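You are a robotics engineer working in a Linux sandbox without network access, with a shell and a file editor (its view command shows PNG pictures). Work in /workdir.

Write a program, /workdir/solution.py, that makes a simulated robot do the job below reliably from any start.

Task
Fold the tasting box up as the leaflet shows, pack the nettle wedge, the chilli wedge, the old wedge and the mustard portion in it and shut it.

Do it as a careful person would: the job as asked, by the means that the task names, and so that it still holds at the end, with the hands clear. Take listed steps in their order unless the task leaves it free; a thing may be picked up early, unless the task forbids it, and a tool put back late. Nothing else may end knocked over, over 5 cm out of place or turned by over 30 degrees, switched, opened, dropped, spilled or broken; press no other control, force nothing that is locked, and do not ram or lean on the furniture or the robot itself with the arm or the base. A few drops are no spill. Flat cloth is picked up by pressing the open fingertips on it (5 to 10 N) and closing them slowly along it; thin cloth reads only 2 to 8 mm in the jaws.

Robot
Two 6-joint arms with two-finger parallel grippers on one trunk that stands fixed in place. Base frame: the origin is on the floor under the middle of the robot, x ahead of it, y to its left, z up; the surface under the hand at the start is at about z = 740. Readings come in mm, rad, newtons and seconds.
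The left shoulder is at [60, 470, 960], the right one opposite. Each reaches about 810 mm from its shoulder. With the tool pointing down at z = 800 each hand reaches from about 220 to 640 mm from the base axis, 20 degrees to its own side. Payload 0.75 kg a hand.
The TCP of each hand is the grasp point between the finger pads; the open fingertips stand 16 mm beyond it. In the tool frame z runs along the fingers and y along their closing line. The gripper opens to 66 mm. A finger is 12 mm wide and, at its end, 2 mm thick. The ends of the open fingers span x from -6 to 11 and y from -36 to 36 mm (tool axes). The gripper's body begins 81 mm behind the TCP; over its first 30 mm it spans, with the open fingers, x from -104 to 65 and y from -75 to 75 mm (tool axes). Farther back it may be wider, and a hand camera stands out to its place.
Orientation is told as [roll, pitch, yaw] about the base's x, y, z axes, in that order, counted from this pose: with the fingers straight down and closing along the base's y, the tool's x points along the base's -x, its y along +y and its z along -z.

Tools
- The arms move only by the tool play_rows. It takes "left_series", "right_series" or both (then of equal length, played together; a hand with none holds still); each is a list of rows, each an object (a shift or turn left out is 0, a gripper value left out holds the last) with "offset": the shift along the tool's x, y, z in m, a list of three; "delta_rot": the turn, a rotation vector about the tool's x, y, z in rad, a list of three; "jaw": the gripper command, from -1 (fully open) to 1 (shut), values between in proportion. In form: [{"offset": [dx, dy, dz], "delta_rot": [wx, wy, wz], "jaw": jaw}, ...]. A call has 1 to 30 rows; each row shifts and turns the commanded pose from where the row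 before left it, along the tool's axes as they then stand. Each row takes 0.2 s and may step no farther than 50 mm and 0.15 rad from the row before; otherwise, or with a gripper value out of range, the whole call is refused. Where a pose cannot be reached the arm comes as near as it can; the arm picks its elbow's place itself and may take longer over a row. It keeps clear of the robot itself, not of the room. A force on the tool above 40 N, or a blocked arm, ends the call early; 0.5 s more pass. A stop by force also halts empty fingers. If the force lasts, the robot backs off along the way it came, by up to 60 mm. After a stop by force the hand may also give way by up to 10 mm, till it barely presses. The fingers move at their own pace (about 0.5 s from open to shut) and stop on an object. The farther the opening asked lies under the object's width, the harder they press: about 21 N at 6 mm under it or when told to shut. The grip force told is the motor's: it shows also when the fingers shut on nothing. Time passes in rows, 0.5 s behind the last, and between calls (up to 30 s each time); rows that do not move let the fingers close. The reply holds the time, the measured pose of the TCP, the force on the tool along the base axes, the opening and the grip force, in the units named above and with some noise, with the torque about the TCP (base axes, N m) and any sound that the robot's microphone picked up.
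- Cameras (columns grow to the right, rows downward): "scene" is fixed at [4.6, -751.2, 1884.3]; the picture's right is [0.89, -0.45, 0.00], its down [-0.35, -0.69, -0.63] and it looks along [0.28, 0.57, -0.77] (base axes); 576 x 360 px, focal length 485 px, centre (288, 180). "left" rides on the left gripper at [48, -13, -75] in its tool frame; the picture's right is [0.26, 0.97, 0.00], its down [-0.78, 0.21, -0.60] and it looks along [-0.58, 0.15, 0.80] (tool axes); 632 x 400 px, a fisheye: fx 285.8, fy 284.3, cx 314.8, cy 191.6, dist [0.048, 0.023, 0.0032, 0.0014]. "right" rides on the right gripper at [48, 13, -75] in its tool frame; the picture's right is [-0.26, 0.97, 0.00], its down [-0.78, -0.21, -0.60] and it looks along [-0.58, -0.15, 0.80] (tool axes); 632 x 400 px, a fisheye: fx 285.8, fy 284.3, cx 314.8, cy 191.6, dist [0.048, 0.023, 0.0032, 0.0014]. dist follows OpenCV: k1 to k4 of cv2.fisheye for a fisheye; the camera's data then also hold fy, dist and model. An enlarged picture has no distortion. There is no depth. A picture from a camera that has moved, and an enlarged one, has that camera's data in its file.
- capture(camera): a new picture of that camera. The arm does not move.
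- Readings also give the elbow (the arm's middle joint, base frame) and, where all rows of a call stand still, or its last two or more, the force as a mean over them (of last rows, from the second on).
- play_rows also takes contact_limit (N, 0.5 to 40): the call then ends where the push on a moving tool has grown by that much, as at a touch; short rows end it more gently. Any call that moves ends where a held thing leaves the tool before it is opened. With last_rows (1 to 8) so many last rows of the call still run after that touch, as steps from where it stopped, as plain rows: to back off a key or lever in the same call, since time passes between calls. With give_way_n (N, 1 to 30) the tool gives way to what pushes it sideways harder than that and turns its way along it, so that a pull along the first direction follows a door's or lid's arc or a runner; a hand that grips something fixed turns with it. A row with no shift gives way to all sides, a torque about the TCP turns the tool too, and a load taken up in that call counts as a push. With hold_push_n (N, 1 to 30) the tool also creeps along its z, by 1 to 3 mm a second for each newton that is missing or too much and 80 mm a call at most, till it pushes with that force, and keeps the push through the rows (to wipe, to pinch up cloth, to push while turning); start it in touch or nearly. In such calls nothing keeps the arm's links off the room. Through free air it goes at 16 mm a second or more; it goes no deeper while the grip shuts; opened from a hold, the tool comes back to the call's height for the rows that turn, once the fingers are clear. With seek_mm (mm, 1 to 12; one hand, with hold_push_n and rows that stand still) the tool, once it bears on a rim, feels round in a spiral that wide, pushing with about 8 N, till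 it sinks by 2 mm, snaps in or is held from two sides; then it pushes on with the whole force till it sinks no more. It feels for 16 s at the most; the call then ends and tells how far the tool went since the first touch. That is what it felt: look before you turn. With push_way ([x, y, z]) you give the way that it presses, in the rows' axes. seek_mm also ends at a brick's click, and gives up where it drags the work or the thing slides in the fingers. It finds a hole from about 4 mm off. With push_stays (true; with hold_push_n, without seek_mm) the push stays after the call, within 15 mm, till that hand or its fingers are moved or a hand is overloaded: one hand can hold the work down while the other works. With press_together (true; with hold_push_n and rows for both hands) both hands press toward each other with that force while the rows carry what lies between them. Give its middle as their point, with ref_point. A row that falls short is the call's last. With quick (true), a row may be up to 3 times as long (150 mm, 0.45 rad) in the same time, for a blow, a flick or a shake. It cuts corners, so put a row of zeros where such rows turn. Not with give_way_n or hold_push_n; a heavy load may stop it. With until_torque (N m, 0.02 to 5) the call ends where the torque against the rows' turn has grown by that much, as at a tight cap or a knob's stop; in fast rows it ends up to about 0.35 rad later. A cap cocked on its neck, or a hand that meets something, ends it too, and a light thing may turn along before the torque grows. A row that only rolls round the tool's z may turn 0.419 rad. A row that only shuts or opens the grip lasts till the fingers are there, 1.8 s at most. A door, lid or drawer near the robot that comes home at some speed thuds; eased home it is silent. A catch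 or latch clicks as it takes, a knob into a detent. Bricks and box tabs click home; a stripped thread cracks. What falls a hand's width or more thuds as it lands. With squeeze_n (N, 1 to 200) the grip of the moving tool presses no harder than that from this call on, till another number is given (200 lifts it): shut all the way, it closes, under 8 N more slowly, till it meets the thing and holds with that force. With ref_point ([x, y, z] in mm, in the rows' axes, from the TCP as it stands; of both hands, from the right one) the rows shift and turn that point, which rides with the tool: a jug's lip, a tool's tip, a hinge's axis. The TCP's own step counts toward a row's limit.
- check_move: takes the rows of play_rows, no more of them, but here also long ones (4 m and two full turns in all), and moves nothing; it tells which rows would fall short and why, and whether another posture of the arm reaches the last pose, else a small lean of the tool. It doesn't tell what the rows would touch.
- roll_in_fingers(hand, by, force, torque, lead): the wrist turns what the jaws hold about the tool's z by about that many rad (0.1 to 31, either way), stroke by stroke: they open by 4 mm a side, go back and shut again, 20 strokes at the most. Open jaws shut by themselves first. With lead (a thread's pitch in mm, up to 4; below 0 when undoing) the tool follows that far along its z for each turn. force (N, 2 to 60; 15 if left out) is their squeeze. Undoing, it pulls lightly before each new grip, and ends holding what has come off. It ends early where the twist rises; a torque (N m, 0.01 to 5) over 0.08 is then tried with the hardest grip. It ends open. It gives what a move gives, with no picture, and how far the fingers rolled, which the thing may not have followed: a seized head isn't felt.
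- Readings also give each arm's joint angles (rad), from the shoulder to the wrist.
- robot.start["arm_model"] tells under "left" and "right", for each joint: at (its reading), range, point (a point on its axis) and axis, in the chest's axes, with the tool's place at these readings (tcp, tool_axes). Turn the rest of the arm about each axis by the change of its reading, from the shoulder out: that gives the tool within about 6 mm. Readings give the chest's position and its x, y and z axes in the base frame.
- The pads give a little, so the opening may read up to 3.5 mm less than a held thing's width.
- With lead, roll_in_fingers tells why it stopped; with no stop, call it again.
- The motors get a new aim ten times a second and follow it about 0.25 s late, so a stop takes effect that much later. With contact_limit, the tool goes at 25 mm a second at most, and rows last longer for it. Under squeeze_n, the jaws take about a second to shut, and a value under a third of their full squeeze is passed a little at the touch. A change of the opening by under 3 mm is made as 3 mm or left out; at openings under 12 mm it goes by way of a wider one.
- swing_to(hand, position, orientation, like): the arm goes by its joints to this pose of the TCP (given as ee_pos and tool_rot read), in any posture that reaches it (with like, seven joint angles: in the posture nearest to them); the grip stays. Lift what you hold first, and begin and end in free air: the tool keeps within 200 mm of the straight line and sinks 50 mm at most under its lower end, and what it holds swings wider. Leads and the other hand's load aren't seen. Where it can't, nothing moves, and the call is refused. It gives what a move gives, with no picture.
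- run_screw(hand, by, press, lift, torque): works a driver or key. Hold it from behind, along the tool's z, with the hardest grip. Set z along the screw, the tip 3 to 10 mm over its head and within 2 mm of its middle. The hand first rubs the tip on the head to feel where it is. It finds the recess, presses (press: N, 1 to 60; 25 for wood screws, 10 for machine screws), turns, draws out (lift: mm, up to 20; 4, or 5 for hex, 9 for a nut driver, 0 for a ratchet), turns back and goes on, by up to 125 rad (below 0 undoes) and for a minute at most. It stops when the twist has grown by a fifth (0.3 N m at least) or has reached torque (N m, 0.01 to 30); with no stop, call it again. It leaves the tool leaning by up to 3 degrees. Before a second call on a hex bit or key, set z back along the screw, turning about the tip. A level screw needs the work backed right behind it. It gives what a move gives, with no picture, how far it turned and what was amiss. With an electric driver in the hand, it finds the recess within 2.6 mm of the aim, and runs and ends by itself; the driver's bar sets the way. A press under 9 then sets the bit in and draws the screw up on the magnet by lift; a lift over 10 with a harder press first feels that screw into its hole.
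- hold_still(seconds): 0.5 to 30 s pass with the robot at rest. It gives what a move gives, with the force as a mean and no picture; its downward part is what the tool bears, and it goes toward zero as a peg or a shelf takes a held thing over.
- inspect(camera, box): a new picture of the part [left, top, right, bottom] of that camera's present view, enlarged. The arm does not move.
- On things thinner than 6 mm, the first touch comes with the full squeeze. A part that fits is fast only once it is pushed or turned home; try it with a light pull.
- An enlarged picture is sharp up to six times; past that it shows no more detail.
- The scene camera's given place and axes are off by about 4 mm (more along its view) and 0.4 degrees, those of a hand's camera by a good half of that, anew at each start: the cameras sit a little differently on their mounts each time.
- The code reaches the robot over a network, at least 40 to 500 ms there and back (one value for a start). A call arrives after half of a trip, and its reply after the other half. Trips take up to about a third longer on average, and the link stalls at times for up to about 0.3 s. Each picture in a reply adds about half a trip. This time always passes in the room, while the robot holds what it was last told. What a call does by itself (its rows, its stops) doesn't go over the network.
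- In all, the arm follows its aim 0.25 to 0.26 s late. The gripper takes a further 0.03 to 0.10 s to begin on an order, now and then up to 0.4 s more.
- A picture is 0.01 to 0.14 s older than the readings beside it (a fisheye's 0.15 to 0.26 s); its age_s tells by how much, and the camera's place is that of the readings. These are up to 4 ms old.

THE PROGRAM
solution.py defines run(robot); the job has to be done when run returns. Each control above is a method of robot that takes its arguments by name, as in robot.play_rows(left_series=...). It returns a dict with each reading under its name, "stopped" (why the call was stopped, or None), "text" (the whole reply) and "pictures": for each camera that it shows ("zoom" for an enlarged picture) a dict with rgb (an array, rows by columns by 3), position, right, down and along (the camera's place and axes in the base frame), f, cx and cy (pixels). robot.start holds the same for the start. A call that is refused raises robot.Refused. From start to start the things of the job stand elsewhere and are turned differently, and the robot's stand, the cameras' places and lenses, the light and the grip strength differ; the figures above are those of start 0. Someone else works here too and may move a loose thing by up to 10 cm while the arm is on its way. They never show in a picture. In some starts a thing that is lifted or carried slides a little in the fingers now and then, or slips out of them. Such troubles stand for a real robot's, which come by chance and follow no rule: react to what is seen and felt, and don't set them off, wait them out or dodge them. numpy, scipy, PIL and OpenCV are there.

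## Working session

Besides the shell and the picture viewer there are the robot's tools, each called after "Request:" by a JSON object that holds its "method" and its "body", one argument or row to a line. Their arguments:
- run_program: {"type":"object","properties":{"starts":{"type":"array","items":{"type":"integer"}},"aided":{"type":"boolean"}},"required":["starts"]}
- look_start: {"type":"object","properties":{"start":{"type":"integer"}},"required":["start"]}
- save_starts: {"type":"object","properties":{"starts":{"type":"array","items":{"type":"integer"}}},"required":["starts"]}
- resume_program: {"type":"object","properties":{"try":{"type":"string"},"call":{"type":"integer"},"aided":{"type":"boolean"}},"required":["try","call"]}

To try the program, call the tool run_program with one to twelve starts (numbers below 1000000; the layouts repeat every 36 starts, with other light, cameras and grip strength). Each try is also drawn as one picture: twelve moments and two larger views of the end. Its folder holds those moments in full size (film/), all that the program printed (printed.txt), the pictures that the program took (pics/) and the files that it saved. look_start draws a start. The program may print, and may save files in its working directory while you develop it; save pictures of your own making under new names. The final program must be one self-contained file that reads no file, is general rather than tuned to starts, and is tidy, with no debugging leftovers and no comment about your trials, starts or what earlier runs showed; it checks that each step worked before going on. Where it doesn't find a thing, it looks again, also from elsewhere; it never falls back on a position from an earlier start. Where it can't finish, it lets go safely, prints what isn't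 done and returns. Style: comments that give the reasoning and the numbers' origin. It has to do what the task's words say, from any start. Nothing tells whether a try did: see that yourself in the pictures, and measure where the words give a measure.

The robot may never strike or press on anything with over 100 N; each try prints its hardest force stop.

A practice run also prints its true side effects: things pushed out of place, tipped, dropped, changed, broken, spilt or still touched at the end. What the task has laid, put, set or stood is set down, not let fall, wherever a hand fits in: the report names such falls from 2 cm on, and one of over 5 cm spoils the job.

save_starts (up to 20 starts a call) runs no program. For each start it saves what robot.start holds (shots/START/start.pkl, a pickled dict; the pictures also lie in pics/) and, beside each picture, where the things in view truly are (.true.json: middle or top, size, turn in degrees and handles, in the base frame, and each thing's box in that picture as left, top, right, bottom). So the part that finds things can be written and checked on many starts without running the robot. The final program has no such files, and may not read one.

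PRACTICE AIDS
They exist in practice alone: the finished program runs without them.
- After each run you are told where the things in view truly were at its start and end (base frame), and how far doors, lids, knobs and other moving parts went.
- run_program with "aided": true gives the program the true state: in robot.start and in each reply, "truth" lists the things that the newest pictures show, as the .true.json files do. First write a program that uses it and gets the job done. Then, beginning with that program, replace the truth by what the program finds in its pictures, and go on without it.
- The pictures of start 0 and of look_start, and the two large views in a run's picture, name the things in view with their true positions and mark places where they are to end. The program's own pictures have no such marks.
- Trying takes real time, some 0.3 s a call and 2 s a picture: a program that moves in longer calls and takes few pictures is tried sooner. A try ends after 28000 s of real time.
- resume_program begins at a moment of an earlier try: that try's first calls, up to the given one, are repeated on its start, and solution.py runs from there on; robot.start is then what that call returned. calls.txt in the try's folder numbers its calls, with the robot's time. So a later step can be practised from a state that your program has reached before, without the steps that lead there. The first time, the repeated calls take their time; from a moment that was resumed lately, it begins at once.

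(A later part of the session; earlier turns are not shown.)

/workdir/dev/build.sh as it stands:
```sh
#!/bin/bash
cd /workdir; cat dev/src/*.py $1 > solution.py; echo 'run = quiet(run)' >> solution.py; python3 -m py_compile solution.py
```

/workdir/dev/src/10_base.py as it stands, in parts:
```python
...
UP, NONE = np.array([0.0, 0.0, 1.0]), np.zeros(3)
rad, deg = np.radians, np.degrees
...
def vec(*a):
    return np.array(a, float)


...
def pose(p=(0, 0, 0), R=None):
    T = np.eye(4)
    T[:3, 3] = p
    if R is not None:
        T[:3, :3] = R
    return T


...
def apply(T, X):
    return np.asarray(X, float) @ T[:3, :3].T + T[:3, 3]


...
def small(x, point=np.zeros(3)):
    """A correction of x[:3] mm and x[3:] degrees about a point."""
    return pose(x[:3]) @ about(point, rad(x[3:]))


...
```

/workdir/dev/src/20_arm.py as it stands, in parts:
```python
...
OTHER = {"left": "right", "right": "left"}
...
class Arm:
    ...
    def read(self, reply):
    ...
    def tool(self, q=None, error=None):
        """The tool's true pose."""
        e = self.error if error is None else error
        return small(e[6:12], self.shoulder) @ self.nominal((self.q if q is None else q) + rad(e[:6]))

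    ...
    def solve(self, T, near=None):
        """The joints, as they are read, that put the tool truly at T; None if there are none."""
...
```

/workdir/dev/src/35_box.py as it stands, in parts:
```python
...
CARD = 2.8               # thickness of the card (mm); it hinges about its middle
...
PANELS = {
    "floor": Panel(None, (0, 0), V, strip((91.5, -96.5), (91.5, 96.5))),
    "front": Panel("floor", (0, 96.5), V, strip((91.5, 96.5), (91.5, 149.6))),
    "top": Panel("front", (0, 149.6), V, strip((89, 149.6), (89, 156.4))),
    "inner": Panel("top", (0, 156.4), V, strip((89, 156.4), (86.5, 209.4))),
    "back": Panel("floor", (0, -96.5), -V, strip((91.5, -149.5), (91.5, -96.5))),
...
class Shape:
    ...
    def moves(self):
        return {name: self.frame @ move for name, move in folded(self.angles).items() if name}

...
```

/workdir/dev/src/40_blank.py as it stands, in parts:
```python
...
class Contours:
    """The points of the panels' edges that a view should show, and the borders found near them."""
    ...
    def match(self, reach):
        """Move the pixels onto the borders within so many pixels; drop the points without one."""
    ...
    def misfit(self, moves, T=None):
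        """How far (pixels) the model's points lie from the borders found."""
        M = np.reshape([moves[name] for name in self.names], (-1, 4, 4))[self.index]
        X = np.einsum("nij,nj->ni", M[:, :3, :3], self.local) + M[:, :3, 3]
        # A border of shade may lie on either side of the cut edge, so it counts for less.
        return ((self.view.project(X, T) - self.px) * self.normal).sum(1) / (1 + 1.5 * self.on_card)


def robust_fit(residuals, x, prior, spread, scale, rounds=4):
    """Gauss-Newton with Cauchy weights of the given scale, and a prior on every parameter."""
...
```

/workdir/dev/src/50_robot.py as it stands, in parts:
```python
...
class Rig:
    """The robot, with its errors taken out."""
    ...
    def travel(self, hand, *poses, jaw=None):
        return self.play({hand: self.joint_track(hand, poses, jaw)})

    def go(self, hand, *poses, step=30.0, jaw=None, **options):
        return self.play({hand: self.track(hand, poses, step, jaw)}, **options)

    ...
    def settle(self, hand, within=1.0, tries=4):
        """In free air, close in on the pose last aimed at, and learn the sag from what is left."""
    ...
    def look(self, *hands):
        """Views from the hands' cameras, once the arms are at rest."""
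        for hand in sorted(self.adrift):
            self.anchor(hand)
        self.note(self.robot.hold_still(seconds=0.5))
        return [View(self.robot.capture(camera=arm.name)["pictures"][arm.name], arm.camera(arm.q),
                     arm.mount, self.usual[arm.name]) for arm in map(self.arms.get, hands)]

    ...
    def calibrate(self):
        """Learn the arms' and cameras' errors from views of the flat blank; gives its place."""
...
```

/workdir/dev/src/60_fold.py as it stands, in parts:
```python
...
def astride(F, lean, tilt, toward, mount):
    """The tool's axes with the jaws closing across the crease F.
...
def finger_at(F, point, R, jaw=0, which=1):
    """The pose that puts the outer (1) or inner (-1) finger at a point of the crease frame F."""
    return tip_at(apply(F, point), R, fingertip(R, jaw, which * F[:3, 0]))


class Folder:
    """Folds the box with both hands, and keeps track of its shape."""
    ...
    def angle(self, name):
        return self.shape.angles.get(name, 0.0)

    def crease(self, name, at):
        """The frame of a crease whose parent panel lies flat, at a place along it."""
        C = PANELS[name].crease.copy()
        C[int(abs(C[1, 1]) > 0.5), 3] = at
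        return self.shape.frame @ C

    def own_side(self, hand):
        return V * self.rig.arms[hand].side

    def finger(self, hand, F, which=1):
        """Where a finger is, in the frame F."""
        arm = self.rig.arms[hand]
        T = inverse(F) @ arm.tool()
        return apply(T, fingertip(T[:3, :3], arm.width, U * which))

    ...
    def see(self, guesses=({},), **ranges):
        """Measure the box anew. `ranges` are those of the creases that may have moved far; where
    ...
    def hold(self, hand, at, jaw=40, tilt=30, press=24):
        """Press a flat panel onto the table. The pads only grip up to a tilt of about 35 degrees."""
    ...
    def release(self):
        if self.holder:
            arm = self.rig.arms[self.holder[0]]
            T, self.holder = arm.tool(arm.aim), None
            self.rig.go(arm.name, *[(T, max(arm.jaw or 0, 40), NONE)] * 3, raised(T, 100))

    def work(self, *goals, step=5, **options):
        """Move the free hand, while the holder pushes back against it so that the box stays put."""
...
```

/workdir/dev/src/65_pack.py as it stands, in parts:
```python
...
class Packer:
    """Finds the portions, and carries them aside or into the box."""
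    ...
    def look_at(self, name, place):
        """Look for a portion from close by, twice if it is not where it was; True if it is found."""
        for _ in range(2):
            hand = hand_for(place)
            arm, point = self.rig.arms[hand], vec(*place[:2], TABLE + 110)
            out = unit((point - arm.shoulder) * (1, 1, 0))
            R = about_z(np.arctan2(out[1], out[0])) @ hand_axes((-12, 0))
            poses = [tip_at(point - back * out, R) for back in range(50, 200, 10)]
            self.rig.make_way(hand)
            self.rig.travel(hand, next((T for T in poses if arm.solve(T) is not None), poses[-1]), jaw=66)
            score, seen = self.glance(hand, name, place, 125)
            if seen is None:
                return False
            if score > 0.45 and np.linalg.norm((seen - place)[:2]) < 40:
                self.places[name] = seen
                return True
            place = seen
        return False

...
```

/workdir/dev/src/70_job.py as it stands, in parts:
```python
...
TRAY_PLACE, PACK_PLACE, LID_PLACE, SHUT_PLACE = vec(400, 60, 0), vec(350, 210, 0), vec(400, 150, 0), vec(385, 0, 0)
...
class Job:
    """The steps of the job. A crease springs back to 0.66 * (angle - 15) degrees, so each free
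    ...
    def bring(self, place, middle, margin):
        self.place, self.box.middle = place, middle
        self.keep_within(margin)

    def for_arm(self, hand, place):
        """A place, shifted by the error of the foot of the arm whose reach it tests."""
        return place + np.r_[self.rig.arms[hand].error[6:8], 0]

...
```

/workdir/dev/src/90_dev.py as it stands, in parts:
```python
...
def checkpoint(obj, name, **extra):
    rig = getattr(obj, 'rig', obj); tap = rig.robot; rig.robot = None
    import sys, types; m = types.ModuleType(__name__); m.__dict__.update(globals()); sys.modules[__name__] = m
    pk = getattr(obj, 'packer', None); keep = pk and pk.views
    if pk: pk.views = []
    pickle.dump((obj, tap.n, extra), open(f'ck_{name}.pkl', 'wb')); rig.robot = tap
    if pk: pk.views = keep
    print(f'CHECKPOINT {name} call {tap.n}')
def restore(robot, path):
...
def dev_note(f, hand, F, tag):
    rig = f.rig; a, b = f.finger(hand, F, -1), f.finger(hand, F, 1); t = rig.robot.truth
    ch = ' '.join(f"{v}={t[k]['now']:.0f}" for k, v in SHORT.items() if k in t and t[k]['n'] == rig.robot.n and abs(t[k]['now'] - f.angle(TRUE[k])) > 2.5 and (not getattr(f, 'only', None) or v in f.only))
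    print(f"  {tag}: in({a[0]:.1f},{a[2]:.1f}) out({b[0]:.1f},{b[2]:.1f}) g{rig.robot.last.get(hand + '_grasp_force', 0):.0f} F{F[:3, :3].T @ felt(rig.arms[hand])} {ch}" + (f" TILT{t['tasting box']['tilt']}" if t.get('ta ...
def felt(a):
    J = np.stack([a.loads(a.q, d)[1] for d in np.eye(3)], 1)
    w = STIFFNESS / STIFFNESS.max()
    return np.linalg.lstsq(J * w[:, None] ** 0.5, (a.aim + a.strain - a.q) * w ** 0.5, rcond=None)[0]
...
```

```bash
cd /workdir; cp -r dev/src dev/old/src_102
cat > dev/exp/e53.py <<'E'
Rig.watch = False
def true_pose(box, hand, tag):
    rig = box.rig; v, = rig.look(hand)
    given = v.T; centre = apply(v.T, (0, 0, 90)); x = np.zeros(6); moves = box.shape.moves()
    for reach in (16, 8, 4, 3):
        v.T = small(x, centre) @ given
        c = Contours(v, box.shape).match(reach); v.T = given
        x = robust_fit(lambda x: c.misfit(moves, small(x, centre) @ given), x, np.zeros(6), vec(4, 4, 4, 1.5, 1.5, 1.5), max(0.5, reach / 6))
    print('   cam', tag, np.round(x, 2).tolist(), len(c.px))
def probe(self, name, at, top=30):
    hand = OTHER[self.holder[0]]
    rig, arm, F, length = self.rig, self.rig.arms[hand], self.crease(name, at), PANELS[name].length
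    out, wide = F[:3, 0], length + 10.5
    tight = length - 12
    toward = self.own_side(hand) if abs(out[0]) > 0.5 else U
    def outer(x, z, lean=-4):
        return finger_at(F, (x, 0, z), astride(F, lean, 0, toward, 1), wide, 1)
    def note(tag):
        true_pose(self, hand, tag); dev_note(self, hand, F, tag + f' w{arm.width}')
    above = outer(length - 15, 80, 0)
    rig.travel(hand, above, jaw=wide)
    rig.go(hand, outer(length + 5, 25), outer(length + 5, 6), step=20)
    rig.settle(hand, 0.8); note('hover')
    feel = -4 * UP - 5 * out
    self.work((outer(length + 5, 1), wide, NONE), (outer(length + 4, 0), wide, -4 * UP), *[(outer(length, 0), wide, feel)] * 3)
    edge = self.finger(hand, F)[0]
    note('edge')
    def inner(lean):
        return finger_at(F, (edge - wide, 0, CARD), astride(F, lean, 0, toward, 1), wide, -1)
    self.work((outer(edge, 0, -3), wide, feel), *[(inner(-2), wide, feel - 4 * UP)] * 2); note('both')
    self.work(*[(inner(-2), tight, feel - 4 * UP)] * 6, squeeze_n=5); note('sq5')
    push = -24 * UP - 3 * out
    self.work((inner(-0.5), tight, -12 * UP - 4 * out), (inner(0), tight, push)); note('press')
    for lean in (0, 3, 6, 9, 12):
        self.work(*[(inner(lean), tight, push)] * 1, step=8, squeeze_n=13); note(f'lean{lean}')
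    T, wide = arm.tool(), min(arm.width + 8, 66)
    self.work(*[(T, wide, -12 * UP)] * 3, (T, wide, NONE), (pose(UP * 30) @ T, wide, NONE), step=15, squeeze_n=200)
    rig.go(hand, above)
def run(robot):
    tap = Tap(robot); rig = Rig(tap); job = Job(rig)
    job.box = box = Folder(rig, rig.calibrate()); job.packer = Packer(box)
    job.bring(job.for_arm("right", LID_PLACE), -225, 8)
    box.see()
    checkpoint(job, 'lid')
    for name in ("far wing", "near wing"):
        box.hold("left", (0, -195), jaw=56, press=26)
        probe(box, name, -280)
        box.release(); box.see(**{name: (-3, 110)})
E
dev/build.sh dev/exp/e53.py; df -h /workdir | tail -1; du -sh runs
```

```text
/dev/vda        252G  8.4G   73G  11% /
6.7G	runs
```

Request:
{"method": "run_program", "body": {
  "starts": [95,64],
  "aided": true
}}

```text
start 95: the program ran to its end; ended at 280 s after 183 calls; force stops 0; side effects: none; picture: runs/103_start95/film.png
truly, at the start (base frame, mm): tasting box middle [357.0, 64.0, 741.0], turned -169.0 degrees; nettle wedge middle [540.0, 306.0, 752.0], turned -150.0 degrees; tasting box inside top [357.0, 63.0, 743.0], turned -169.0 degrees; chilli wedge middle [485.0, 514.0, 752.0], turned 5.0 degrees; old wedge middle [548.0, -404.0, 752.0], turned -163.0 degrees; mustard portion middle [634.0, -253.0, 752.0], turned -159.0 degrees; tasting box back wall middle [381.0, -56.0, 741.0], turned to -0.0 degrees (shut 90.0, open 0.0); tasting box right back ear middle [265.0, -79.0, 741.0], turned to 0.0 degrees (shut 90.0, open 0.0); tasting box lid middle [404.0, -172.0, 741.0], turned to 0.0 degrees (shut 90.0, open 0.0); tasting box right lid wing middle [298.0, -197.0, 741.0], turned to 0.0 degrees (shut 90.0, open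 0.0); tasting box wall top middle [327.0, 215.0, 741.0], turned to -0.0 degrees (shut 90.0, open 0.0); tasting box front wall middle [333.0, 185.0, 741.0], turned to -0.0 degrees (shut 90.0, open 0.0); tasting box inner wall middle [322.0, 244.0, 741.0], turned to -0.0 degrees (shut 90.0, open 0.0); tasting box left front ear middle [449.0, 208.0, 741.0], turned to -0.0 degrees (shut 90.0, open 0.0); tasting box right side middle [241.0, 42.0, 741.0], turned to 0.0 degrees (shut 90.0, open 0.0); tasting box left back ear middle [496.0, -33.0, 741.0], turned to 0.0 degrees (shut 90.0, open 0.0)
truly, at the end (base frame, mm): tasting box middle [394.0, 147.0, 742.0], turned -179.0 degrees; nettle wedge middle [560.0, 317.0, 752.0], turned -153.0 degrees; tasting box inside top [394.0, 146.0, 743.0], turned -179.0 degrees; chilli wedge middle [485.0, 514.0, 752.0], turned 5.0 degrees; old wedge middle [548.0, -404.0, 752.0], turned -163.0 degrees; mustard portion middle [634.0, -253.0, 752.0], turned -159.0 degrees; tasting box back wall middle [395.0, 24.0, 742.0], turned to -0.0 degrees (shut 90.0, open 0.0); tasting box lid flap middle [398.0, -207.0, 742.0], turned to 0.1 degrees (shut 90.0, open 0.0); tasting box right back ear middle [277.0, 23.0, 742.0], turned to 0.0 degrees (shut 90.0, open 0.0); tasting box lid middle [397.0, -94.0, 741.0], turned to 0.0 degrees (shut 90.0, open 0.0); tasting box right side middle [276.0, 146.0, 742.0], turned to 0.0 degrees (shut 90.0, open 0.0); tasting box left back ear middle [513.0, 26.0, 742.0], turned to 0.0 degrees (shut 90.0, open 0.0); tasting box right lid wing middle [289.0, -99.0, 742.0], turned to 0.2 degrees (shut 90.0, open 0.0); tasting box left side middle [512.0, 148.0, 742.0], turned to 0.0 degrees (shut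 90.0, open 0.0); tasting box left lid wing middle [505.0, -96.0, 742.0], turned to 0.1 degrees (shut 90.0, open 0.0); tasting box front wall middle [393.0, 270.0, 742.0], turned to 0.0 degrees (shut 90.0, open 0.0)
truly, parts that move: tasting box back wall turns from 90 (shut) to 0 (open) degrees: -0 at the start, -0.1 to -0 on the way, -0 at the end; tasting box right back ear turns from 90 (shut) to 0 (open) degrees: 0 at the start, 0 to 0 on the way, 0 at the end; tasting box lid turns from 90 (shut) to 0 (open) degrees: 0 at the start, 0 to 0.1 on the way, 0 at the end; tasting box right lid wing turns from 90 (shut) to 0 (open) degrees: 0 at the start, 0 to 14.3 on the way, 0.2 at the end; tasting box wall top turns from 90 (shut) to 0 (open) degrees: -0 at the start, -0 to 0.2 on the way, 0.2 at the end; tasting box front wall turns from 90 (shut) to 0 (open) degrees: -0 at the start, -0 to -0 on the way, 0 at the end; tasting box inner wall turns from 90 (shut) to 0 (open) degrees: -0 at the start, -0 to 0.1 on the way, 0.1 at the end; tasting box left front ear turns from 90 (shut) to 0 (open) degrees: -0 at the start, -0 to -0 on the way, 0 at the end
  lean12 w33.2: in(-11.4,3.0) out(21.2,9.5) g0 F[  4.3   3.6 -15.5] 
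SEE 183 [394.5 146.9   0.5] n392 fW=1(0) nW=-1(0) box [394.0, 147.0, 742.0] 1 t0

start 64: the program ran to its end; ended at 277 s after 185 calls; force stops 0; side effects: none; picture: runs/103_start64/film.png
truly, at the start (base frame, mm): tasting box middle [442.0, 73.0, 741.0], turned 165.0 degrees; nettle wedge middle [547.0, 342.0, 752.0], turned -67.0 degrees; tasting box inside top [442.0, 71.0, 743.0], turned 165.0 degrees; chilli wedge middle [399.0, 474.0, 752.0], turned -75.0 degrees; old wedge middle [570.0, -259.0, 752.0], turned 139.0 degrees; mustard portion middle [597.0, -463.0, 752.0], turned 82.0 degrees; tasting box lid middle [378.0, -160.0, 741.0], turned to 0.0 degrees (shut 90.0, open 0.0); tasting box left lid wing middle [481.0, -192.0, 741.0], turned to 0.0 degrees (shut 90.0, open 0.0); tasting box back wall middle [409.0, -46.0, 741.0], turned to -0.0 degrees (shut 90.0, open 0.0); tasting box right lid wing middle [273.0, -134.0, 741.0], turned to 0.0 degrees (shut 90.0, open 0.0); tasting box lid flap middle [347.0, -269.0, 741.0], turned to 0.0 degrees (shut 90.0, open 0.0); tasting box left back ear middle [523.0, -77.0, 741.0], turned to 0.0 degrees (shut 90.0, open 0.0); tasting box right back ear middle [296.0, -14.0, 741.0], turned to 0.0 degrees (shut 90.0, open 0.0); tasting box right side middle [328.0, 104.0, 741.0], turned to 0.0 degrees (shut 90.0, open 0.0); tasting box right front ear middle [361.0, 223.0, 741.0], turned to -0.0 degrees (shut 90.0, open 0.0); tasting box front wall middle [475.0, 192.0, 741.0], turned to -0.0 degrees (shut 90.0, open 0.0)
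truly, at the end (base frame, mm): tasting box middle [406.0, 145.0, 742.0], turned 179.0 degrees; nettle wedge middle [550.0, 353.0, 752.0], turned -80.0 degrees; tasting box inside top [406.0, 144.0, 743.0], turned 179.0 degrees; chilli wedge middle [399.0, 474.0, 752.0], turned -75.0 degrees; old wedge middle [570.0, -259.0, 752.0], turned 139.0 degrees; mustard portion middle [597.0, -463.0, 752.0], turned 82.0 degrees; tasting box back wall middle [402.0, 22.0, 742.0], turned to -0.0 degrees (shut 90.0, open 0.0); tasting box lid flap middle [396.0, -209.0, 742.0], turned to 0.1 degrees (shut 90.0, open 0.0); tasting box right back ear middle [284.0, 26.0, 742.0], turned to 0.0 degrees (shut 90.0, open 0.0); tasting box lid middle [399.0, -96.0, 741.0], turned to 0.0 degrees (shut 90.0, open 0.0); tasting box right side middle [288.0, 148.0, 742.0], turned to 0.0 degrees (shut 90.0, open 0.0); tasting box left back ear middle [520.0, 20.0, 742.0], turned to 0.0 degrees (shut 90.0, open 0.0); tasting box right lid wing middle [291.0, -97.0, 743.0], turned to 4.2 degrees (shut 90.0, open 0.0); tasting box left side middle [524.0, 142.0, 742.0], turned to 0.0 degrees (shut 90.0, open 0.0); tasting box left lid wing middle [507.0, -102.0, 742.0], turned to 0.2 degrees (shut 90.0, open 0.0); tasting box front wall middle [409.0, 269.0, 742.0], turned to 0.0 degrees (shut 90.0, open 0.0)
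truly, parts that move: tasting box lid turns from 90 (shut) to 0 (open) degrees: 0 at the start, 0 to 0.1 on the way, 0 at the end; tasting box left lid wing turns from 90 (shut) to 0 (open) degrees: 0 at the start, 0 to 14.6 on the way, 0.2 at the end; tasting box back wall turns from 90 (shut) to 0 (open) degrees: -0 at the start, -0.1 to -0 on the way, -0 at the end; tasting box right lid wing turns from 90 (shut) to 0 (open) degrees: 0 at the start, 0 to 18.8 on the way, 4.2 at the end; tasting box lid flap turns from 90 (shut) to 0 (open) degrees: 0 at the start, 0 to 0.1 on the way, 0.1 at the end; tasting box left back ear turns from 90 (shut) to 0 (open) degrees: 0 at the start, 0 to 0 on the way, 0 at the end; tasting box right back ear turns from 90 (shut) to 0 (open) degrees: 0 at the start, 0 to 0 on the way, 0 at the end; tasting box right side turns from 90 (shut) to 0 (open) degrees: 0 at the start, 0 to 0 on the way, 0 at the end
  lean12 w55.1: in(-12.0,2.4) out(41.9,13.9) g13 F[ -3.   -1.1 -24.2] nW=19
SEE 185 [404.3 147.   -1.4] n419 fW=0(0) nW=5(4) box [406.0, 145.0, 742.0] -1 t0
```

```bash
cd /workdir; cat runs/103_start95/log.txt runs/103_start64/log.txt | cut -c1-200
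```

```text
cal 20 [45. 11. 25. 22. 18. 28. 27. 23. 26. 25. 33. 21. 34. 21. 17. 16. 32. 20. 15. 18.] [array([-0.8, -0.1,  0. ,  2.9,  0.9, -0.6,  3.8, -0.6, -0.4,  0.2,  0.1, -0.2, -1. ,  0.6,  1.2,  0.3,  0.1,  
cal 20 [45. 10. 26. 23. 20. 28. 29. 24. 26. 25. 33. 23. 36. 20. 17. 16. 32. 22. 15. 19.] [array([-0.8, -0.1,  0. ,  2.9,  0.9, -0.6,  3.8, -0.7, -0.4,  0.2,  0.1, -0.2, -1. ,  0.6,  1.2,  0.3,  0.1,  
SEE 75 [387.9 131.6   2.8] n385  box [388.0, 132.0, 742.0] 3 t0 
SEE 84 [394.  146.9   0.6] n402  box [394.0, 147.0, 742.0] 1 t0 
SEE 88 [394.3 147.6   0.6] n402  box [394.0, 147.0, 742.0] 1 t0 
CHECKPOINT lid call 88
   cam hover [-0.52, 0.85, 1.12, 0.04, -0.29, 0.08] 60
  hover w56.0: in(-5.3,9.8) out(50.6,5.7) g0 F[-0.2 -0.1  0.2] 
   cam edge [-0.66, 1.11, 1.26, 0.03, -0.2, 0.06] 57
  edge w56.6: in(-11.2,4.1) out(45.3,0.1) g2 F[-5.3 -0.7 -3.8] 
   cam both [-0.78, 1.48, 0.74, -0.16, -0.2, 0.2] 55
  both w56.4: in(-11.3,3.2) out(45.1,1.5) g1 F[-5.2 -0.6 -8. ] 
   cam sq5 [-0.57, 1.45, 0.42, -0.24, -0.13, 0.23] 53
  sq5 w55.5: in(-10.6,3.2) out(44.9,1.7) g4 F[-5.3 -0.6 -8.1] 
   cam press [-1.17, 1.86, 0.34, -0.4, -0.11, 0.22] 55
  press w55.5: in(-10.1,2.9) out(45.4,2.9) g4 F[ -4.   -0.9 -23.2] fW=3
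   cam lean0 [-1.24, 2.03, 0.58, -0.37, -0.12, 0.25] 53
  lean0 w55.5: in(-10.2,2.8) out(45.3,3.0) g13 F[ -3.9  -0.9 -23.3] fW=3
   cam lean3 [-0.71, 0.85, -0.84, -0.55, 0.01, 0.07] 48
  lean3 w55.3: in(-11.0,3.2) out(44.2,6.6) g12 F[ -2.4   0.1 -24.7] fW=8
   cam lean6 [-1.25, -0.61, -1.47, -0.49, 0.01, 0.1] 39
  lean6 w54.9: in(-10.5,3.0) out(44.0,8.9) g12 F[ -3.   -0.4 -24. ] fW=11
   cam lean9 [-1.42, -1.44, -2.24, -0.64, 0.01, 0.19] 37
  lean9 w54.7: in(-10.6,3.1) out(43.4,11.7) g12 F[ -3.   -0.4 -23.9] fW=14
   cam lean12 [-0.69, 0.67, 0.52, -0.13, -0.14, -0.1] 41
  lean12 w34.8: in(-10.4,3.1) out(23.7,9.7) g0 F[  5.9   4.3 -29.3] 
SEE 135 [394.5 146.4   0.5] n381 fW=1(0) box [394.0, 147.0, 742.0] 1 t0 
   cam hover [-0.33, 0.86, 1.5, 0.0, 0.13, -0.18] 43
  hover w55.7: in(-4.8,9.3) out(50.8,5.7) g0 F[-0.7 -1.5 -1. ] 
   cam edge [-0.5, -0.23, 0.62, -0.21, -0.07, 0.02] 43
  edge w57.0: in(-12.6,4.1) out(44.2,-0.0) g3 F[-3.8  0.5 -3. ] 
   cam both [-0.73, -0.46, -0.52, -0.62, -0.18, 0.26] 43
  both w56.4: in(-12.1,2.8) out(44.2,0.6) g2 F[-4.8 -0.  -7.7] 
   cam sq5 [-0.82, -0.5, -0.89, -0.8, -0.16, 0.21] 42
  sq5 w56.2: in(-12.2,2.8) out(44.0,1.1) g6 F[-4.9 -0.1 -8.2] 
   cam press [-1.83, -0.38, -2.45, -1.45, -0.53, 0.55] 41
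  press w56.2: in(-12.7,2.6) out(43.5,2.3) g6 F[ -2.5  -0.4 -23.6] nW=3
   cam lean0 [-1.75, -0.41, -2.23, -1.39, -0.45, 0.49] 42
  lean0 w56.0: in(-12.7,2.5) out(43.3,2.3) g12 F[ -2.4  -0.3 -23.4] nW=3
   cam lean3 [-1.87, -3.24, -5.41, -2.24, -0.84, 1.03] 36
  lean3 w55.9: in(-12.4,2.7) out(43.5,5.5) g12 F[ -2.7  -0.2 -23.7] nW=7
   cam lean6 [-1.93, -4.68, -6.4, -2.1, -1.55, 0.93] 33
  lean6 w55.7: in(-12.3,2.5) out(43.1,8.2) g12 F[ -2.6  -0.1 -23.4] nW=11
   cam lean9 [-2.17, -4.82, -6.19, -0.59, -3.41, 0.06] 30
  lean9 w55.5: in(-12.6,2.7) out(42.2,11.1) g11 F[ -2.5  -0.3 -23.7] nW=14
   cam lean12 [-0.15, 0.85, 1.54, 0.24, -0.24, -0.27] 33
  lean12 w33.2: in(-11.4,3.0) out(21.2,9.5) g0 F[  4.3   3.6 -15.5] 
SEE 183 [394.5 146.9   0.5] n392 fW=1(0) nW=-1(0) box [394.0, 147.0, 742.0] 1 t0 
cal 20 [18. 15. 29. 22. 14. 27. 30. 16. 19. 19. 17. 20. 21. 19. 14. 16. 16. 11. 18. 26.] [array([-0.4,  0.5, -0.1,  2.3,  0.7,  3.2,  0.2,  0.5,  0.1,  0.2, -0.4, -0.1, -0.9, -0.1,  0.5,  0.1, -0.2, -
cal 20 [18. 15. 31. 21. 16. 27. 30. 17. 19. 19. 16. 20. 20. 20. 14. 16. 16. 12. 18. 26.] [array([-0.4,  0.5, -0.1,  2.3,  0.7,  3.2,  0.2,  0.4,  0. ,  0.2, -0.4, -0.1, -0.9, -0.1,  0.5,  0.1, -0.2, -
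SEE 75 [409.2 138.4  -3.9] n412  box [411.0, 136.0, 742.0] -4 t0 
SEE 84 [404.4 147.9  -1.5] n417  box [405.0, 146.0, 742.0] -2 t0 
SEE 88 [403.9 147.9  -1.5] n422  box [405.0, 146.0, 742.0] -2 t0 
CHECKPOINT lid call 88
   cam hover [-0.77, -0.82, 0.02, -0.17, 0.06, 0.03] 59
  hover w55.9: in(-5.5,10.5) out(50.3,6.7) g0 F[ 0.3  0.1 -0.6] 
   cam edge [-1.13, -0.54, -0.14, -0.27, 0.06, -0.03] 54
  edge w56.6: in(-10.8,3.9) out(45.7,0.1) g2 F[-5.6 -0.8 -3.5] 
   cam both [-1.14, -0.13, -0.3, -0.41, 0.14, -0.03] 52
  both w56.6: in(-10.8,2.6) out(45.8,0.7) g2 F[-5.3 -0.6 -7.5] 
   cam sq5 [-0.92, -0.07, -0.6, -0.53, 0.2, 0.04] 50
  sq5 w54.8: in(-9.3,2.6) out(45.4,0.9) g7 F[-5.7 -0.7 -7.4] 
   cam press [-0.91, 0.07, -0.85, -0.66, 0.18, 0.06] 50
  press w54.8: in(-9.5,2.5) out(45.3,2.5) g7 F[ -3.8  -0.8 -23.1] fW=3
   cam lean0 [-0.89, 0.07, -0.81, -0.64, 0.18, 0.04] 50
  lean0 w54.8: in(-9.6,2.5) out(45.2,2.5) g13 F[ -3.7  -0.7 -23.2] fW=3
   cam lean3 [-0.87, -0.75, -1.59, -0.8, 0.23, 0.0] 47
  lean3 w54.4: in(-9.7,2.7) out(44.6,5.6) g12 F[ -3.1  -0.3 -23.7] fW=7
   cam lean6 [-1.15, -1.38, -2.48, -0.95, 0.4, -0.01] 44
  lean6 w54.4: in(-9.6,2.6) out(44.5,8.4) g12 F[ -3.2  -0.3 -23.6] fW=11
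   cam lean9 [-1.14, -3.01, -4.36, -1.58, 0.45, -0.29] 39
  lean9 w54.0: in(-9.5,2.7) out(43.9,11.3) g11 F[ -3.3  -0.5 -23.6] fW=15
   cam lean12 [-0.49, -0.52, -0.27, -0.26, 0.18, -0.17] 40
  lean12 w35.1: in(-9.4,2.7) out(25.0,9.6) g0 F[  5.1   4.2 -28.5] 
SEE 137 [404.4 147.1  -1.5] n418 fW=0(0) box [406.0, 146.0, 742.0] -2 t0 
   cam hover [-0.45, -0.35, 0.76, -0.05, 0.08, -0.07] 40
  hover w55.9: in(-5.3,9.7) out(50.4,5.7) g0 F[0.1 0.3 0.6] 
   cam edge [-0.54, -0.22, 0.42, -0.22, 0.16, -0.02] 42
  edge w57.0: in(-12.7,3.6) out(44.2,-0.5) g3 F[-4.  -0.3 -3.3] 
   cam both [-0.71, -0.69, -1.01, -0.87, -0.1, 0.25] 42
  both w57.0: in(-12.5,2.4) out(44.5,0.5) g2 F[-5.2 -1.  -8.4] 
   cam sq5 [-0.81, -0.84, -1.08, -0.87, -0.04, 0.21] 41
  sq5 w56.2: in(-11.9,2.3) out(44.2,0.5) g6 F[-5.2 -0.9 -8.4] 
   cam press [-1.4, -1.37, -2.73, -1.92, -0.19, 0.58] 41
  press w56.2: in(-12.1,1.9) out(44.1,1.8) g6 F[ -2.9  -0.7 -23.5] nW=4
   cam lean0 [-1.46, -1.48, -2.77, -1.8, -0.25, 0.58] 41
  lean0 w55.9: in(-12.0,1.9) out(43.9,1.8) g14 F[ -2.8  -0.6 -23.3] nW=4
   cam lean3 [-1.73, -3.79, -4.95, -2.18, -0.43, 0.83] 35
  lean3 w55.9: in(-12.2,2.1) out(43.6,4.9) g12 F[ -2.8  -0.6 -23.5] nW=7
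   cam lean6 [-1.89, -5.61, -6.89, -2.52, -0.55, 1.01] 32
  lean6 w55.5: in(-12.0,2.2) out(43.2,7.7) g11 F[ -2.9  -0.8 -23.7] nW=11
   cam lean9 [-2.32, -8.47, -8.38, -1.52, -1.28, 0.71] 33
  lean9 w55.1: in(-12.2,2.1) out(42.3,10.7) g11 F[ -2.6  -0.7 -23.4] nW=15
   cam lean12 [-2.59, -10.25, -10.66, -2.92, -0.88, 1.13] 29
  lean12 w55.1: in(-12.0,2.4) out(41.9,13.9) g13 F[ -3.   -1.1 -24.2] nW=19
SEE 185 [404.3 147.   -1.4] n419 fW=0(0) nW=5(4) box [406.0, 145.0, 742.0] -1 t0 
```

```bash
cd /workdir; cat > dev/exp/e54h.py <<'E'
Rig.watch = False
def variant(self, name, at, top=30, first=0, step=3, sq=13, gap_=10.5, wait=2, press=24, low=-2, sq0=5, tilt=0):
    hand = OTHER[self.holder[0]]
    rig, arm, F, length = self.rig, self.rig.arms[hand], self.crease(name, at), PANELS[name].length
    out, wide = F[:3, 0], min(length + gap_, 65)
    tight = length - 12
    toward = self.own_side(hand) if abs(out[0]) > 0.5 else U
    key = {v: k for k, v in TRUE.items()}[name]
    def outer(x, z, lean=-4):
        return finger_at(F, (x, 0, z), astride(F, lean, tilt, toward, 1), wide, 1)
    def note(tag):
        a, b = self.finger(hand, F, -1), self.finger(hand, F, 1); t = rig.robot.truth[key]
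        print(f"  {tag} t{rig.time:.1f} w{arm.width} in({a[0]:.1f},{a[2]:.1f}) out({b[0]:.1f},{b[2]:.1f}) g{rig.robot.last[hand + '_grasp_force']:.0f} F{F[:3, :3].T @ felt(arm)} ang {t['now']}{'' if t['n'] == rig.robot.n else '?'} lost {b[2] - z0 - length * np.sin(rad(t['now'])):.2f}")
    above = outer(length - 15, 80, 0)
    rig.travel(hand, above, jaw=wide)
    rig.go(hand, outer(length + 5, 25), outer(length + 5, 6), step=20)
    rig.settle(hand, 0.8)
    feel = -4 * UP - 5 * out
    self.work((outer(length + 5, 1), wide, NONE), (outer(length + 4, 0), wide, -4 * UP), *[(outer(length, 0), wide, feel)] * 3)
    edge, _, z0 = self.finger(hand, F)
    note('edge')
    def inner(lean):
        return finger_at(F, (edge - wide, 0, CARD), astride(F, lean, tilt, toward, 1), wide, -1)
    self.work((outer(edge, 0, -3), wide, feel), *[(inner(low), wide, feel - 4 * UP)] * 2); note('both')
    self.work(*[(inner(low), tight, feel - 4 * UP)] * 6, squeeze_n=sq0); note('sq5')
    push = -press * UP - 3 * out
    self.work((inner(min(first, -0.5)), tight, -12 * UP - 4 * out), (inner(first), tight, push)); note('press')
    leans = [lean for lean in range(step, top + 1, step) if arm.solve(inner(lean + 1), arm.aim) is not None]
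    self.work(*[(inner(lean), tight, push) for lean in [first] * wait + leans], step=8, squeeze_n=sq); note(f'top{leans[-1]}')
    for _ in range(5):
        if arm.width < tight + 4: break
        self.work((inner(leans[-1]), tight, push)); note('hold')
    self.work((inner(leans[-1] * 0.7), tight, push), (inner(leans[-1] * 0.4), tight, -12 * UP), step=8)
    T, wide = arm.tool(), min(arm.width + 8, 66)
    self.work(*[(T, wide, -12 * UP)] * 3, (T, wide, NONE), (pose(UP * 30) @ T, wide, NONE), step=15, squeeze_n=200)
    rig.go(hand, above)
    t = rig.robot.truth[key]; print('  rest', t['now'])
    return t['now']
def trials(robot, ck, variants, name="far wing"):
    job, _ = restore(robot, ck); box = job.box
    for k in variants:
        print(k)
        box.hold("left", (0, -195), jaw=56, press=26)
        rest = variant(box, name, -280, **k)
        box.release(); box.see(**{name: (-3, 110)})
        if box.angle(name) > 2.5: break
E
cat dev/exp/e54h.py > dev/exp/e54.py; cat >> dev/exp/e54.py <<'E'
def run(robot):
    trials(robot, '/workdir/runs/103_start95/ck_lid.pkl', [{}, dict(top=9), dict(top=9, sq=18), dict(top=9, sq=8), dict(top=9, first=-3, low=-3), dict(first=-3, low=-3)])
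E
dev/build.sh dev/exp/e54.py
```

```text
(no output)
```

Request:
{"method": "resume_program", "body": {
  "try": "103_start95",
  "call": 88,
  "aided": true
}}

```text
start 95: the program ran to its end; ended at 247 s after 51 calls; force stops 0; side effects: none; picture: runs/104_start95/film.png
truly, at the start (base frame, mm): tasting box middle [357.0, 64.0, 741.0], turned -169.0 degrees; nettle wedge middle [540.0, 306.0, 752.0], turned -150.0 degrees; tasting box inside top [357.0, 63.0, 743.0], turned -169.0 degrees; chilli wedge middle [485.0, 514.0, 752.0], turned 5.0 degrees; old wedge middle [548.0, -404.0, 752.0], turned -163.0 degrees; mustard portion middle [634.0, -253.0, 752.0], turned -159.0 degrees; tasting box back wall middle [381.0, -56.0, 741.0], turned to -0.0 degrees (shut 90.0, open 0.0); tasting box right back ear middle [265.0, -79.0, 741.0], turned to 0.0 degrees (shut 90.0, open 0.0); tasting box lid middle [404.0, -172.0, 741.0], turned to 0.0 degrees (shut 90.0, open 0.0); tasting box right lid wing middle [298.0, -197.0, 741.0], turned to 0.0 degrees (shut 90.0, open 0.0); tasting box wall top middle [327.0, 215.0, 741.0], turned to -0.0 degrees (shut 90.0, open 0.0); tasting box front wall middle [333.0, 185.0, 741.0], turned to -0.0 degrees (shut 90.0, open 0.0); tasting box inner wall middle [322.0, 244.0, 741.0], turned to -0.0 degrees (shut 90.0, open 0.0); tasting box left front ear middle [449.0, 208.0, 741.0], turned to -0.0 degrees (shut 90.0, open 0.0); tasting box right side middle [241.0, 42.0, 741.0], turned to 0.0 degrees (shut 90.0, open 0.0); tasting box left back ear middle [496.0, -33.0, 741.0], turned to 0.0 degrees (shut 90.0, open 0.0)
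truly, at the end (base frame, mm): tasting box middle [395.0, 147.0, 742.0], turned -180.0 degrees; nettle wedge middle [560.0, 317.0, 752.0], turned -152.0 degrees; tasting box inside top [395.0, 145.0, 743.0], turned -180.0 degrees; chilli wedge middle [485.0, 514.0, 752.0], turned 5.0 degrees; old wedge middle [548.0, -404.0, 752.0], turned -163.0 degrees; mustard portion middle [634.0, -253.0, 752.0], turned -159.0 degrees; tasting box lid flap middle [396.0, -208.0, 742.0], turned to 0.1 degrees (shut 90.0, open 0.0); tasting box back wall middle [395.0, 23.0, 742.0], turned to -0.0 degrees (shut 90.0, open 0.0); tasting box right back ear middle [277.0, 24.0, 742.0], turned to -0.0 degrees (shut 90.0, open 0.0); tasting box lid middle [395.0, -95.0, 741.0], turned to 0.0 degrees (shut 90.0, open 0.0); tasting box right side middle [276.0, 146.0, 742.0], turned to 0.0 degrees (shut 90.0, open 0.0); tasting box left back ear middle [513.0, 25.0, 742.0], turned to 0.0 degrees (shut 90.0, open 0.0); tasting box right lid wing middle [288.0, -98.0, 742.0], turned to 0.1 degrees (shut 90.0, open 0.0); tasting box left side middle [513.0, 147.0, 742.0], turned to 0.0 degrees (shut 90.0, open 0.0); tasting box left lid wing middle [503.0, -98.0, 743.0], turned to 3.0 degrees (shut 90.0, open 0.0); tasting box front wall middle [394.0, 270.0, 742.0], turned to -0.0 degrees (shut 90.0, open 0.0)
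truly, parts that move: tasting box back wall turns from 90 (shut) to 0 (open) degrees: -0 at the start, -0.1 to -0 on the way, -0 at the end; tasting box right back ear turns from 90 (shut) to 0 (open) degrees: 0 at the start, 0 to 0 on the way, -0 at the end; tasting box lid turns from 90 (shut) to 0 (open) degrees: 0 at the start, 0 to 0.1 on the way, 0 at the end; tasting box right lid wing turns from 90 (shut) to 0 (open) degrees: 0 at the start, 0 to 0.1 on the way, 0.1 at the end; tasting box wall top turns from 90 (shut) to 0 (open) degrees: -0 at the start, -0 to 0.2 on the way, 0.2 at the end; tasting box front wall turns from 90 (shut) to 0 (open) degrees: -0 at the start, -0 to -0 on the way, -0 at the end; tasting box inner wall turns from 90 (shut) to 0 (open) degrees: -0 at the start, -0 to 0.1 on the way, 0.1 at the end; tasting box left front ear turns from 90 (shut) to 0 (open) degrees: -0 at the start, -0 to -0 on the way, 0 at the end
  hold t229.7 w55.7 in(-11.3,3.3) out(43.7,12.2) g12 F[ -1.4   1.  -25.6] ang 15.1 lost 0.26
  rest 3.0
SEE 139 [394.9 146.1   0.1] n395 fW=3(3) box [395.0, 147.0, 742.0] 0 t0 f
```

```bash
cd /workdir; cat runs/104_start95/log.txt | cut -c1-200
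```

```text
{}
  edge t158.2 w56.4 in(-10.1,4.1) out(46.2,0.1) g1 F[-5.8 -0.6 -3.6] ang 0.0 lost 0.00
  both t159.4 w55.9 in(-10.7,3.0) out(45.1,0.9) g0 F[-4.2  0.2 -8.5] ang 0.8 lost 0.17
  sq5 t166.1 w55.5 in(-10.7,3.1) out(44.8,1.1) g6 F[-4.   0.4 -8.8] ang 0.9 lost 0.23
  press t168.0 w55.5 in(-10.3,2.9) out(45.2,2.5) g6 F[ -2.6   0.  -24.2] ang 2.8 lost 0.11
  top30 t171.1 w33.8 in(-10.7,3.6) out(18.8,19.9) g0 F[  6.9   4.2 -28. ] ang 0.1 lost 19.72
  rest 0.2
SEE 112 [393.9 146.4   0.6] n400 fW=1(0) box [394.0, 147.0, 742.0] 1 t0 
{'top': 9}
  edge t213.7 w56.6 in(-11.0,4.0) out(45.5,0.2) g2 F[-4.8  0.  -4.1] ang 0.2 lost -0.16
  both t215.0 w56.6 in(-11.0,2.9) out(45.6,1.1) g1 F[-4.8  0.  -8.2] ang 1.4 lost -0.13
  sq5 t221.7 w56.4 in(-11.1,2.9) out(45.3,1.4) g6 F[-4.5  0.3 -8.5] ang 1.6 lost -0.05
  press t223.5 w56.4 in(-10.8,2.8) out(45.6,2.7) g6 F[ -2.9   0.1 -24. ] ang 3.5 lost -0.23
  top9 t225.3 w55.7 in(-11.2,3.3) out(43.8,12.0) g12 F[ -1.7   0.8 -25.3] ang 14.8 lost 0.21
  hold t226.2 w55.7 in(-11.2,3.3) out(43.8,12.1) g11 F[ -1.6   0.9 -25.4] ang 15.0 lost 0.20
  hold t227.1 w55.7 in(-11.3,3.3) out(43.7,12.1) g11 F[ -1.5   0.9 -25.5] ang 15.1 lost 0.12
  hold t227.9 w55.7 in(-11.3,3.3) out(43.7,12.1) g11 F[ -1.5   0.9 -25.5] ang 15.1 lost 0.12
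  hold t228.8 w55.7 in(-11.3,3.3) out(43.7,12.1) g11 F[ -1.5   0.9 -25.5] ang 15.1 lost 0.12
  hold t229.7 w55.7 in(-11.3,3.3) out(43.7,12.2) g12 F[ -1.4   1.  -25.6] ang 15.1 lost 0.26
  rest 3.0
SEE 139 [394.9 146.1   0.1] n395 fW=3(3) box [395.0, 147.0, 742.0] 0 t0 f
```

```bash
cd /workdir; python3 - <<'E'
s=open('dev/exp/e54h.py').read()
s=s.replace("sq0=5, tilt=0)","sq0=5, tilt=0, P=3, slow=False)").replace("push = -press * UP - 3 * out","push = -press * UP - P * out")
s=s.replace("""    self.work(*[(inner(lean), tight, push) for lean in [first] * wait + leans], step=8, squeeze_n=sq); note(f'top{leans[-1]}')
""","""    if slow:
        for lean in [first] + leans:
            self.work((inner(lean), tight, push), step=8, squeeze_n=sq); note(f'lean{lean}')
            if arm.width < tight + 4: break
    else:
        self.work(*[(inner(lean), tight, push) for lean in [first] * wait + leans], step=8, squeeze_n=sq); note(f'top{leans[-1]}')
""").replace("range(5):","range(2):")
open('dev/exp/e54h.py','w').write(s)
E
cat dev/exp/e54h.py > dev/exp/e54.py; cat >> dev/exp/e54.py <<'E'
def run(robot):
    trials(robot, '/workdir/runs/103_start95/ck_lid.pkl', [dict(P=10, slow=True, step=2), dict(sq=18, slow=True, step=2), dict(slow=True, step=1)])
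E
dev/build.sh dev/exp/e54.py
```

```text
(no output)
```

Request:
{"method": "resume_program", "body": {
  "try": "103_start95",
  "call": 88,
  "aided": true
}}

```text
start 95: the program ran to its end; ended at 202 s after 39 calls; force stops 0; side effects: none; picture: runs/105_start95/film.png
truly, at the start (base frame, mm): tasting box middle [357.0, 64.0, 741.0], turned -169.0 degrees; nettle wedge middle [540.0, 306.0, 752.0], turned -150.0 degrees; tasting box inside top [357.0, 63.0, 743.0], turned -169.0 degrees; chilli wedge middle [485.0, 514.0, 752.0], turned 5.0 degrees; old wedge middle [548.0, -404.0, 752.0], turned -163.0 degrees; mustard portion middle [634.0, -253.0, 752.0], turned -159.0 degrees; tasting box back wall middle [381.0, -56.0, 741.0], turned to -0.0 degrees (shut 90.0, open 0.0); tasting box right back ear middle [265.0, -79.0, 741.0], turned to 0.0 degrees (shut 90.0, open 0.0); tasting box lid middle [404.0, -172.0, 741.0], turned to 0.0 degrees (shut 90.0, open 0.0); tasting box right lid wing middle [298.0, -197.0, 741.0], turned to 0.0 degrees (shut 90.0, open 0.0); tasting box wall top middle [327.0, 215.0, 741.0], turned to -0.0 degrees (shut 90.0, open 0.0); tasting box front wall middle [333.0, 185.0, 741.0], turned to -0.0 degrees (shut 90.0, open 0.0); tasting box inner wall middle [322.0, 244.0, 741.0], turned to -0.0 degrees (shut 90.0, open 0.0); tasting box left front ear middle [449.0, 208.0, 741.0], turned to -0.0 degrees (shut 90.0, open 0.0); tasting box right side middle [241.0, 42.0, 741.0], turned to 0.0 degrees (shut 90.0, open 0.0); tasting box left back ear middle [496.0, -33.0, 741.0], turned to 0.0 degrees (shut 90.0, open 0.0)
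truly, at the end (base frame, mm): tasting box middle [398.0, 148.0, 742.0], turned 179.0 degrees; nettle wedge middle [566.0, 319.0, 752.0], turned -150.0 degrees; tasting box inside top [398.0, 146.0, 743.0], turned 179.0 degrees; chilli wedge middle [485.0, 514.0, 752.0], turned 5.0 degrees; old wedge middle [548.0, -404.0, 752.0], turned -163.0 degrees; mustard portion middle [634.0, -253.0, 752.0], turned -159.0 degrees; tasting box lid flap middle [390.0, -207.0, 742.0], turned to 0.1 degrees (shut 90.0, open 0.0); tasting box back wall middle [395.0, 24.0, 742.0], turned to -0.1 degrees (shut 90.0, open 0.0); tasting box right back ear middle [277.0, 28.0, 742.0], turned to 0.0 degrees (shut 90.0, open 0.0); tasting box lid middle [393.0, -94.0, 741.0], turned to 0.1 degrees (shut 90.0, open 0.0); tasting box right side middle [280.0, 150.0, 742.0], turned to 0.0 degrees (shut 90.0, open 0.0); tasting box left back ear middle [513.0, 22.0, 742.0], turned to 0.0 degrees (shut 90.0, open 0.0); tasting box right lid wing middle [285.0, -95.0, 742.0], turned to 0.1 degrees (shut 90.0, open 0.0); tasting box left lid wing middle [500.0, -100.0, 745.0], turned to 9.7 degrees (shut 90.0, open 0.0); tasting box left side middle [516.0, 145.0, 742.0], turned to 0.0 degrees (shut 90.0, open 0.0); tasting box front wall middle [401.0, 271.0, 742.0], turned to -0.0 degrees (shut 90.0, open 0.0)
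truly, parts that move: tasting box back wall turns from 90 (shut) to 0 (open) degrees: -0 at the start, -0.1 to -0 on the way, -0.1 at the end; tasting box right back ear turns from 90 (shut) to 0 (open) degrees: 0 at the start, 0 to 0 on the way, 0 at the end; tasting box lid turns from 90 (shut) to 0 (open) degrees: 0 at the start, 0 to 0.1 on the way, 0.1 at the end; tasting box right lid wing turns from 90 (shut) to 0 (open) degrees: 0 at the start, 0 to 0.1 on the way, 0.1 at the end; tasting box wall top turns from 90 (shut) to 0 (open) degrees: -0 at the start, -0 to -0 on the way, -0 at the end; tasting box front wall turns from 90 (shut) to 0 (open) degrees: -0 at the start, -0 to -0 on the way, -0 at the end; tasting box inner wall turns from 90 (shut) to 0 (open) degrees: -0 at the start, -0 to -0 on the way, -0 at the end; tasting box left front ear turns from 90 (shut) to 0 (open) degrees: -0 at the start, -0 to -0 on the way, -0 at the end
  lean28 t184.1 w32.9 in(-6.2,3.8) out(23.0,18.9) g0 F[ -3.5   3.5 -26.2] ang 9.7 lost 11.55
  rest 9.7
SEE 127 [398.4 147.   -1.3] n389 fW=11(10) box [398.0, 148.0, 742.0] -1 t0
```

```bash
cd /workdir; cat runs/105_start95/log.txt | cut -c1-200
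```

```text
{'P': 10, 'slow': True, 'step': 2}
  edge t159.4 w56.4 in(-10.2,3.8) out(46.0,-0.3) g2 F[-5.8 -0.7 -3.3] ang 0.1 lost -0.08
  both t160.7 w56.0 in(-11.0,3.0) out(45.0,1.0) g0 F[-4.4 -0.  -8.4] ang 0.8 lost 0.68
  sq5 t167.4 w55.9 in(-11.0,3.0) out(44.9,1.2) g6 F[-4.3  0.1 -8.5] ang 1.1 lost 0.65
  press t169.3 w55.7 in(-10.6,2.7) out(45.1,2.3) g6 F[ -9.8  -0.2 -23.9] ang 2.6 lost 0.48
  lean0 t170.7 w55.7 in(-10.6,2.7) out(45.1,2.3) g12 F[ -9.8  -0.2 -23.9] ang 2.6 lost 0.48
  lean2 t171.5 w55.5 in(-11.0,3.1) out(44.5,5.0) g13 F[ -8.8   0.5 -25. ] ang 5.7 lost 0.72
  lean4 t172.4 w55.5 in(-10.9,3.0) out(44.5,6.9) g12 F[ -8.9   0.4 -24.8] ang 8.3 lost 0.61
  lean6 t173.3 w55.3 in(-10.9,3.0) out(44.1,8.6) g12 F[ -8.9   0.4 -24.8] ang 10.6 lost 0.56
  lean8 t174.2 w55.1 in(-10.7,3.3) out(43.9,10.9) g12 F[ -8.9   0.4 -25. ] ang 13.2 lost 0.81
  lean10 t175.0 w54.9 in(-10.7,3.1) out(43.4,12.5) g11 F[ -8.9   0.3 -24.8] ang 15.7 lost 0.51
  lean12 t176.4 w54.7 in(-11.0,3.3) out(42.5,14.9) g13 F[ -8.1   0.8 -25.6] ang 18.7 lost 0.63
  lean14 t177.3 w54.5 in(-10.9,3.3) out(42.0,16.5) g13 F[ -8.2   0.7 -25.5] ang 20.6 lost 0.77
  lean16 t178.1 w54.3 in(-10.9,3.4) out(41.3,18.3) g11 F[ -7.8   1.1 -25.8] ang 23.1 lost 0.75
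  lean18 t179.0 w54.1 in(-10.9,3.6) out(40.5,20.4) g12 F[ -7.5   1.2 -26.2] ang 25.8 lost 0.95
  lean20 t180.6 w49.8 in(-7.0,3.8) out(39.6,21.3) g11 F[-10.1  -0.1 -24. ] ang 27.2 lost 0.82
  lean22 t181.5 w44.5 in(-4.1,3.9) out(37.2,20.7) g10 F[-10.5   0.2 -23.2] ang 25.7 lost 1.24
  lean24 t182.3 w42.2 in(-3.5,3.7) out(35.1,20.7) g13 F[ -9.8   1.  -23.4] ang 26.1 lost 1.03
  lean26 t183.2 w42.2 in(-3.6,4.0) out(34.4,22.4) g13 F[ -9.6   1.2 -23.6] ang 28.1 lost 1.32
  lean28 t184.1 w32.9 in(-6.2,3.8) out(23.0,18.9) g0 F[ -3.5   3.5 -26.2] ang 9.7 lost 11.55
  rest 9.7
SEE 127 [398.4 147.   -1.3] n389 fW=11(10) box [398.0, 148.0, 742.0] -1 t0 
```

```bash
cd /workdir; cat dev/exp/e54h.py > dev/exp/e54.py; cat >> dev/exp/e54.py <<'E'
def run(robot):
    trials(robot, '/workdir/runs/103_start95/ck_lid.pkl', [dict(sq=18, slow=True, step=2)])
E
dev/build.sh dev/exp/e54.py
```

```text
(no output)
```

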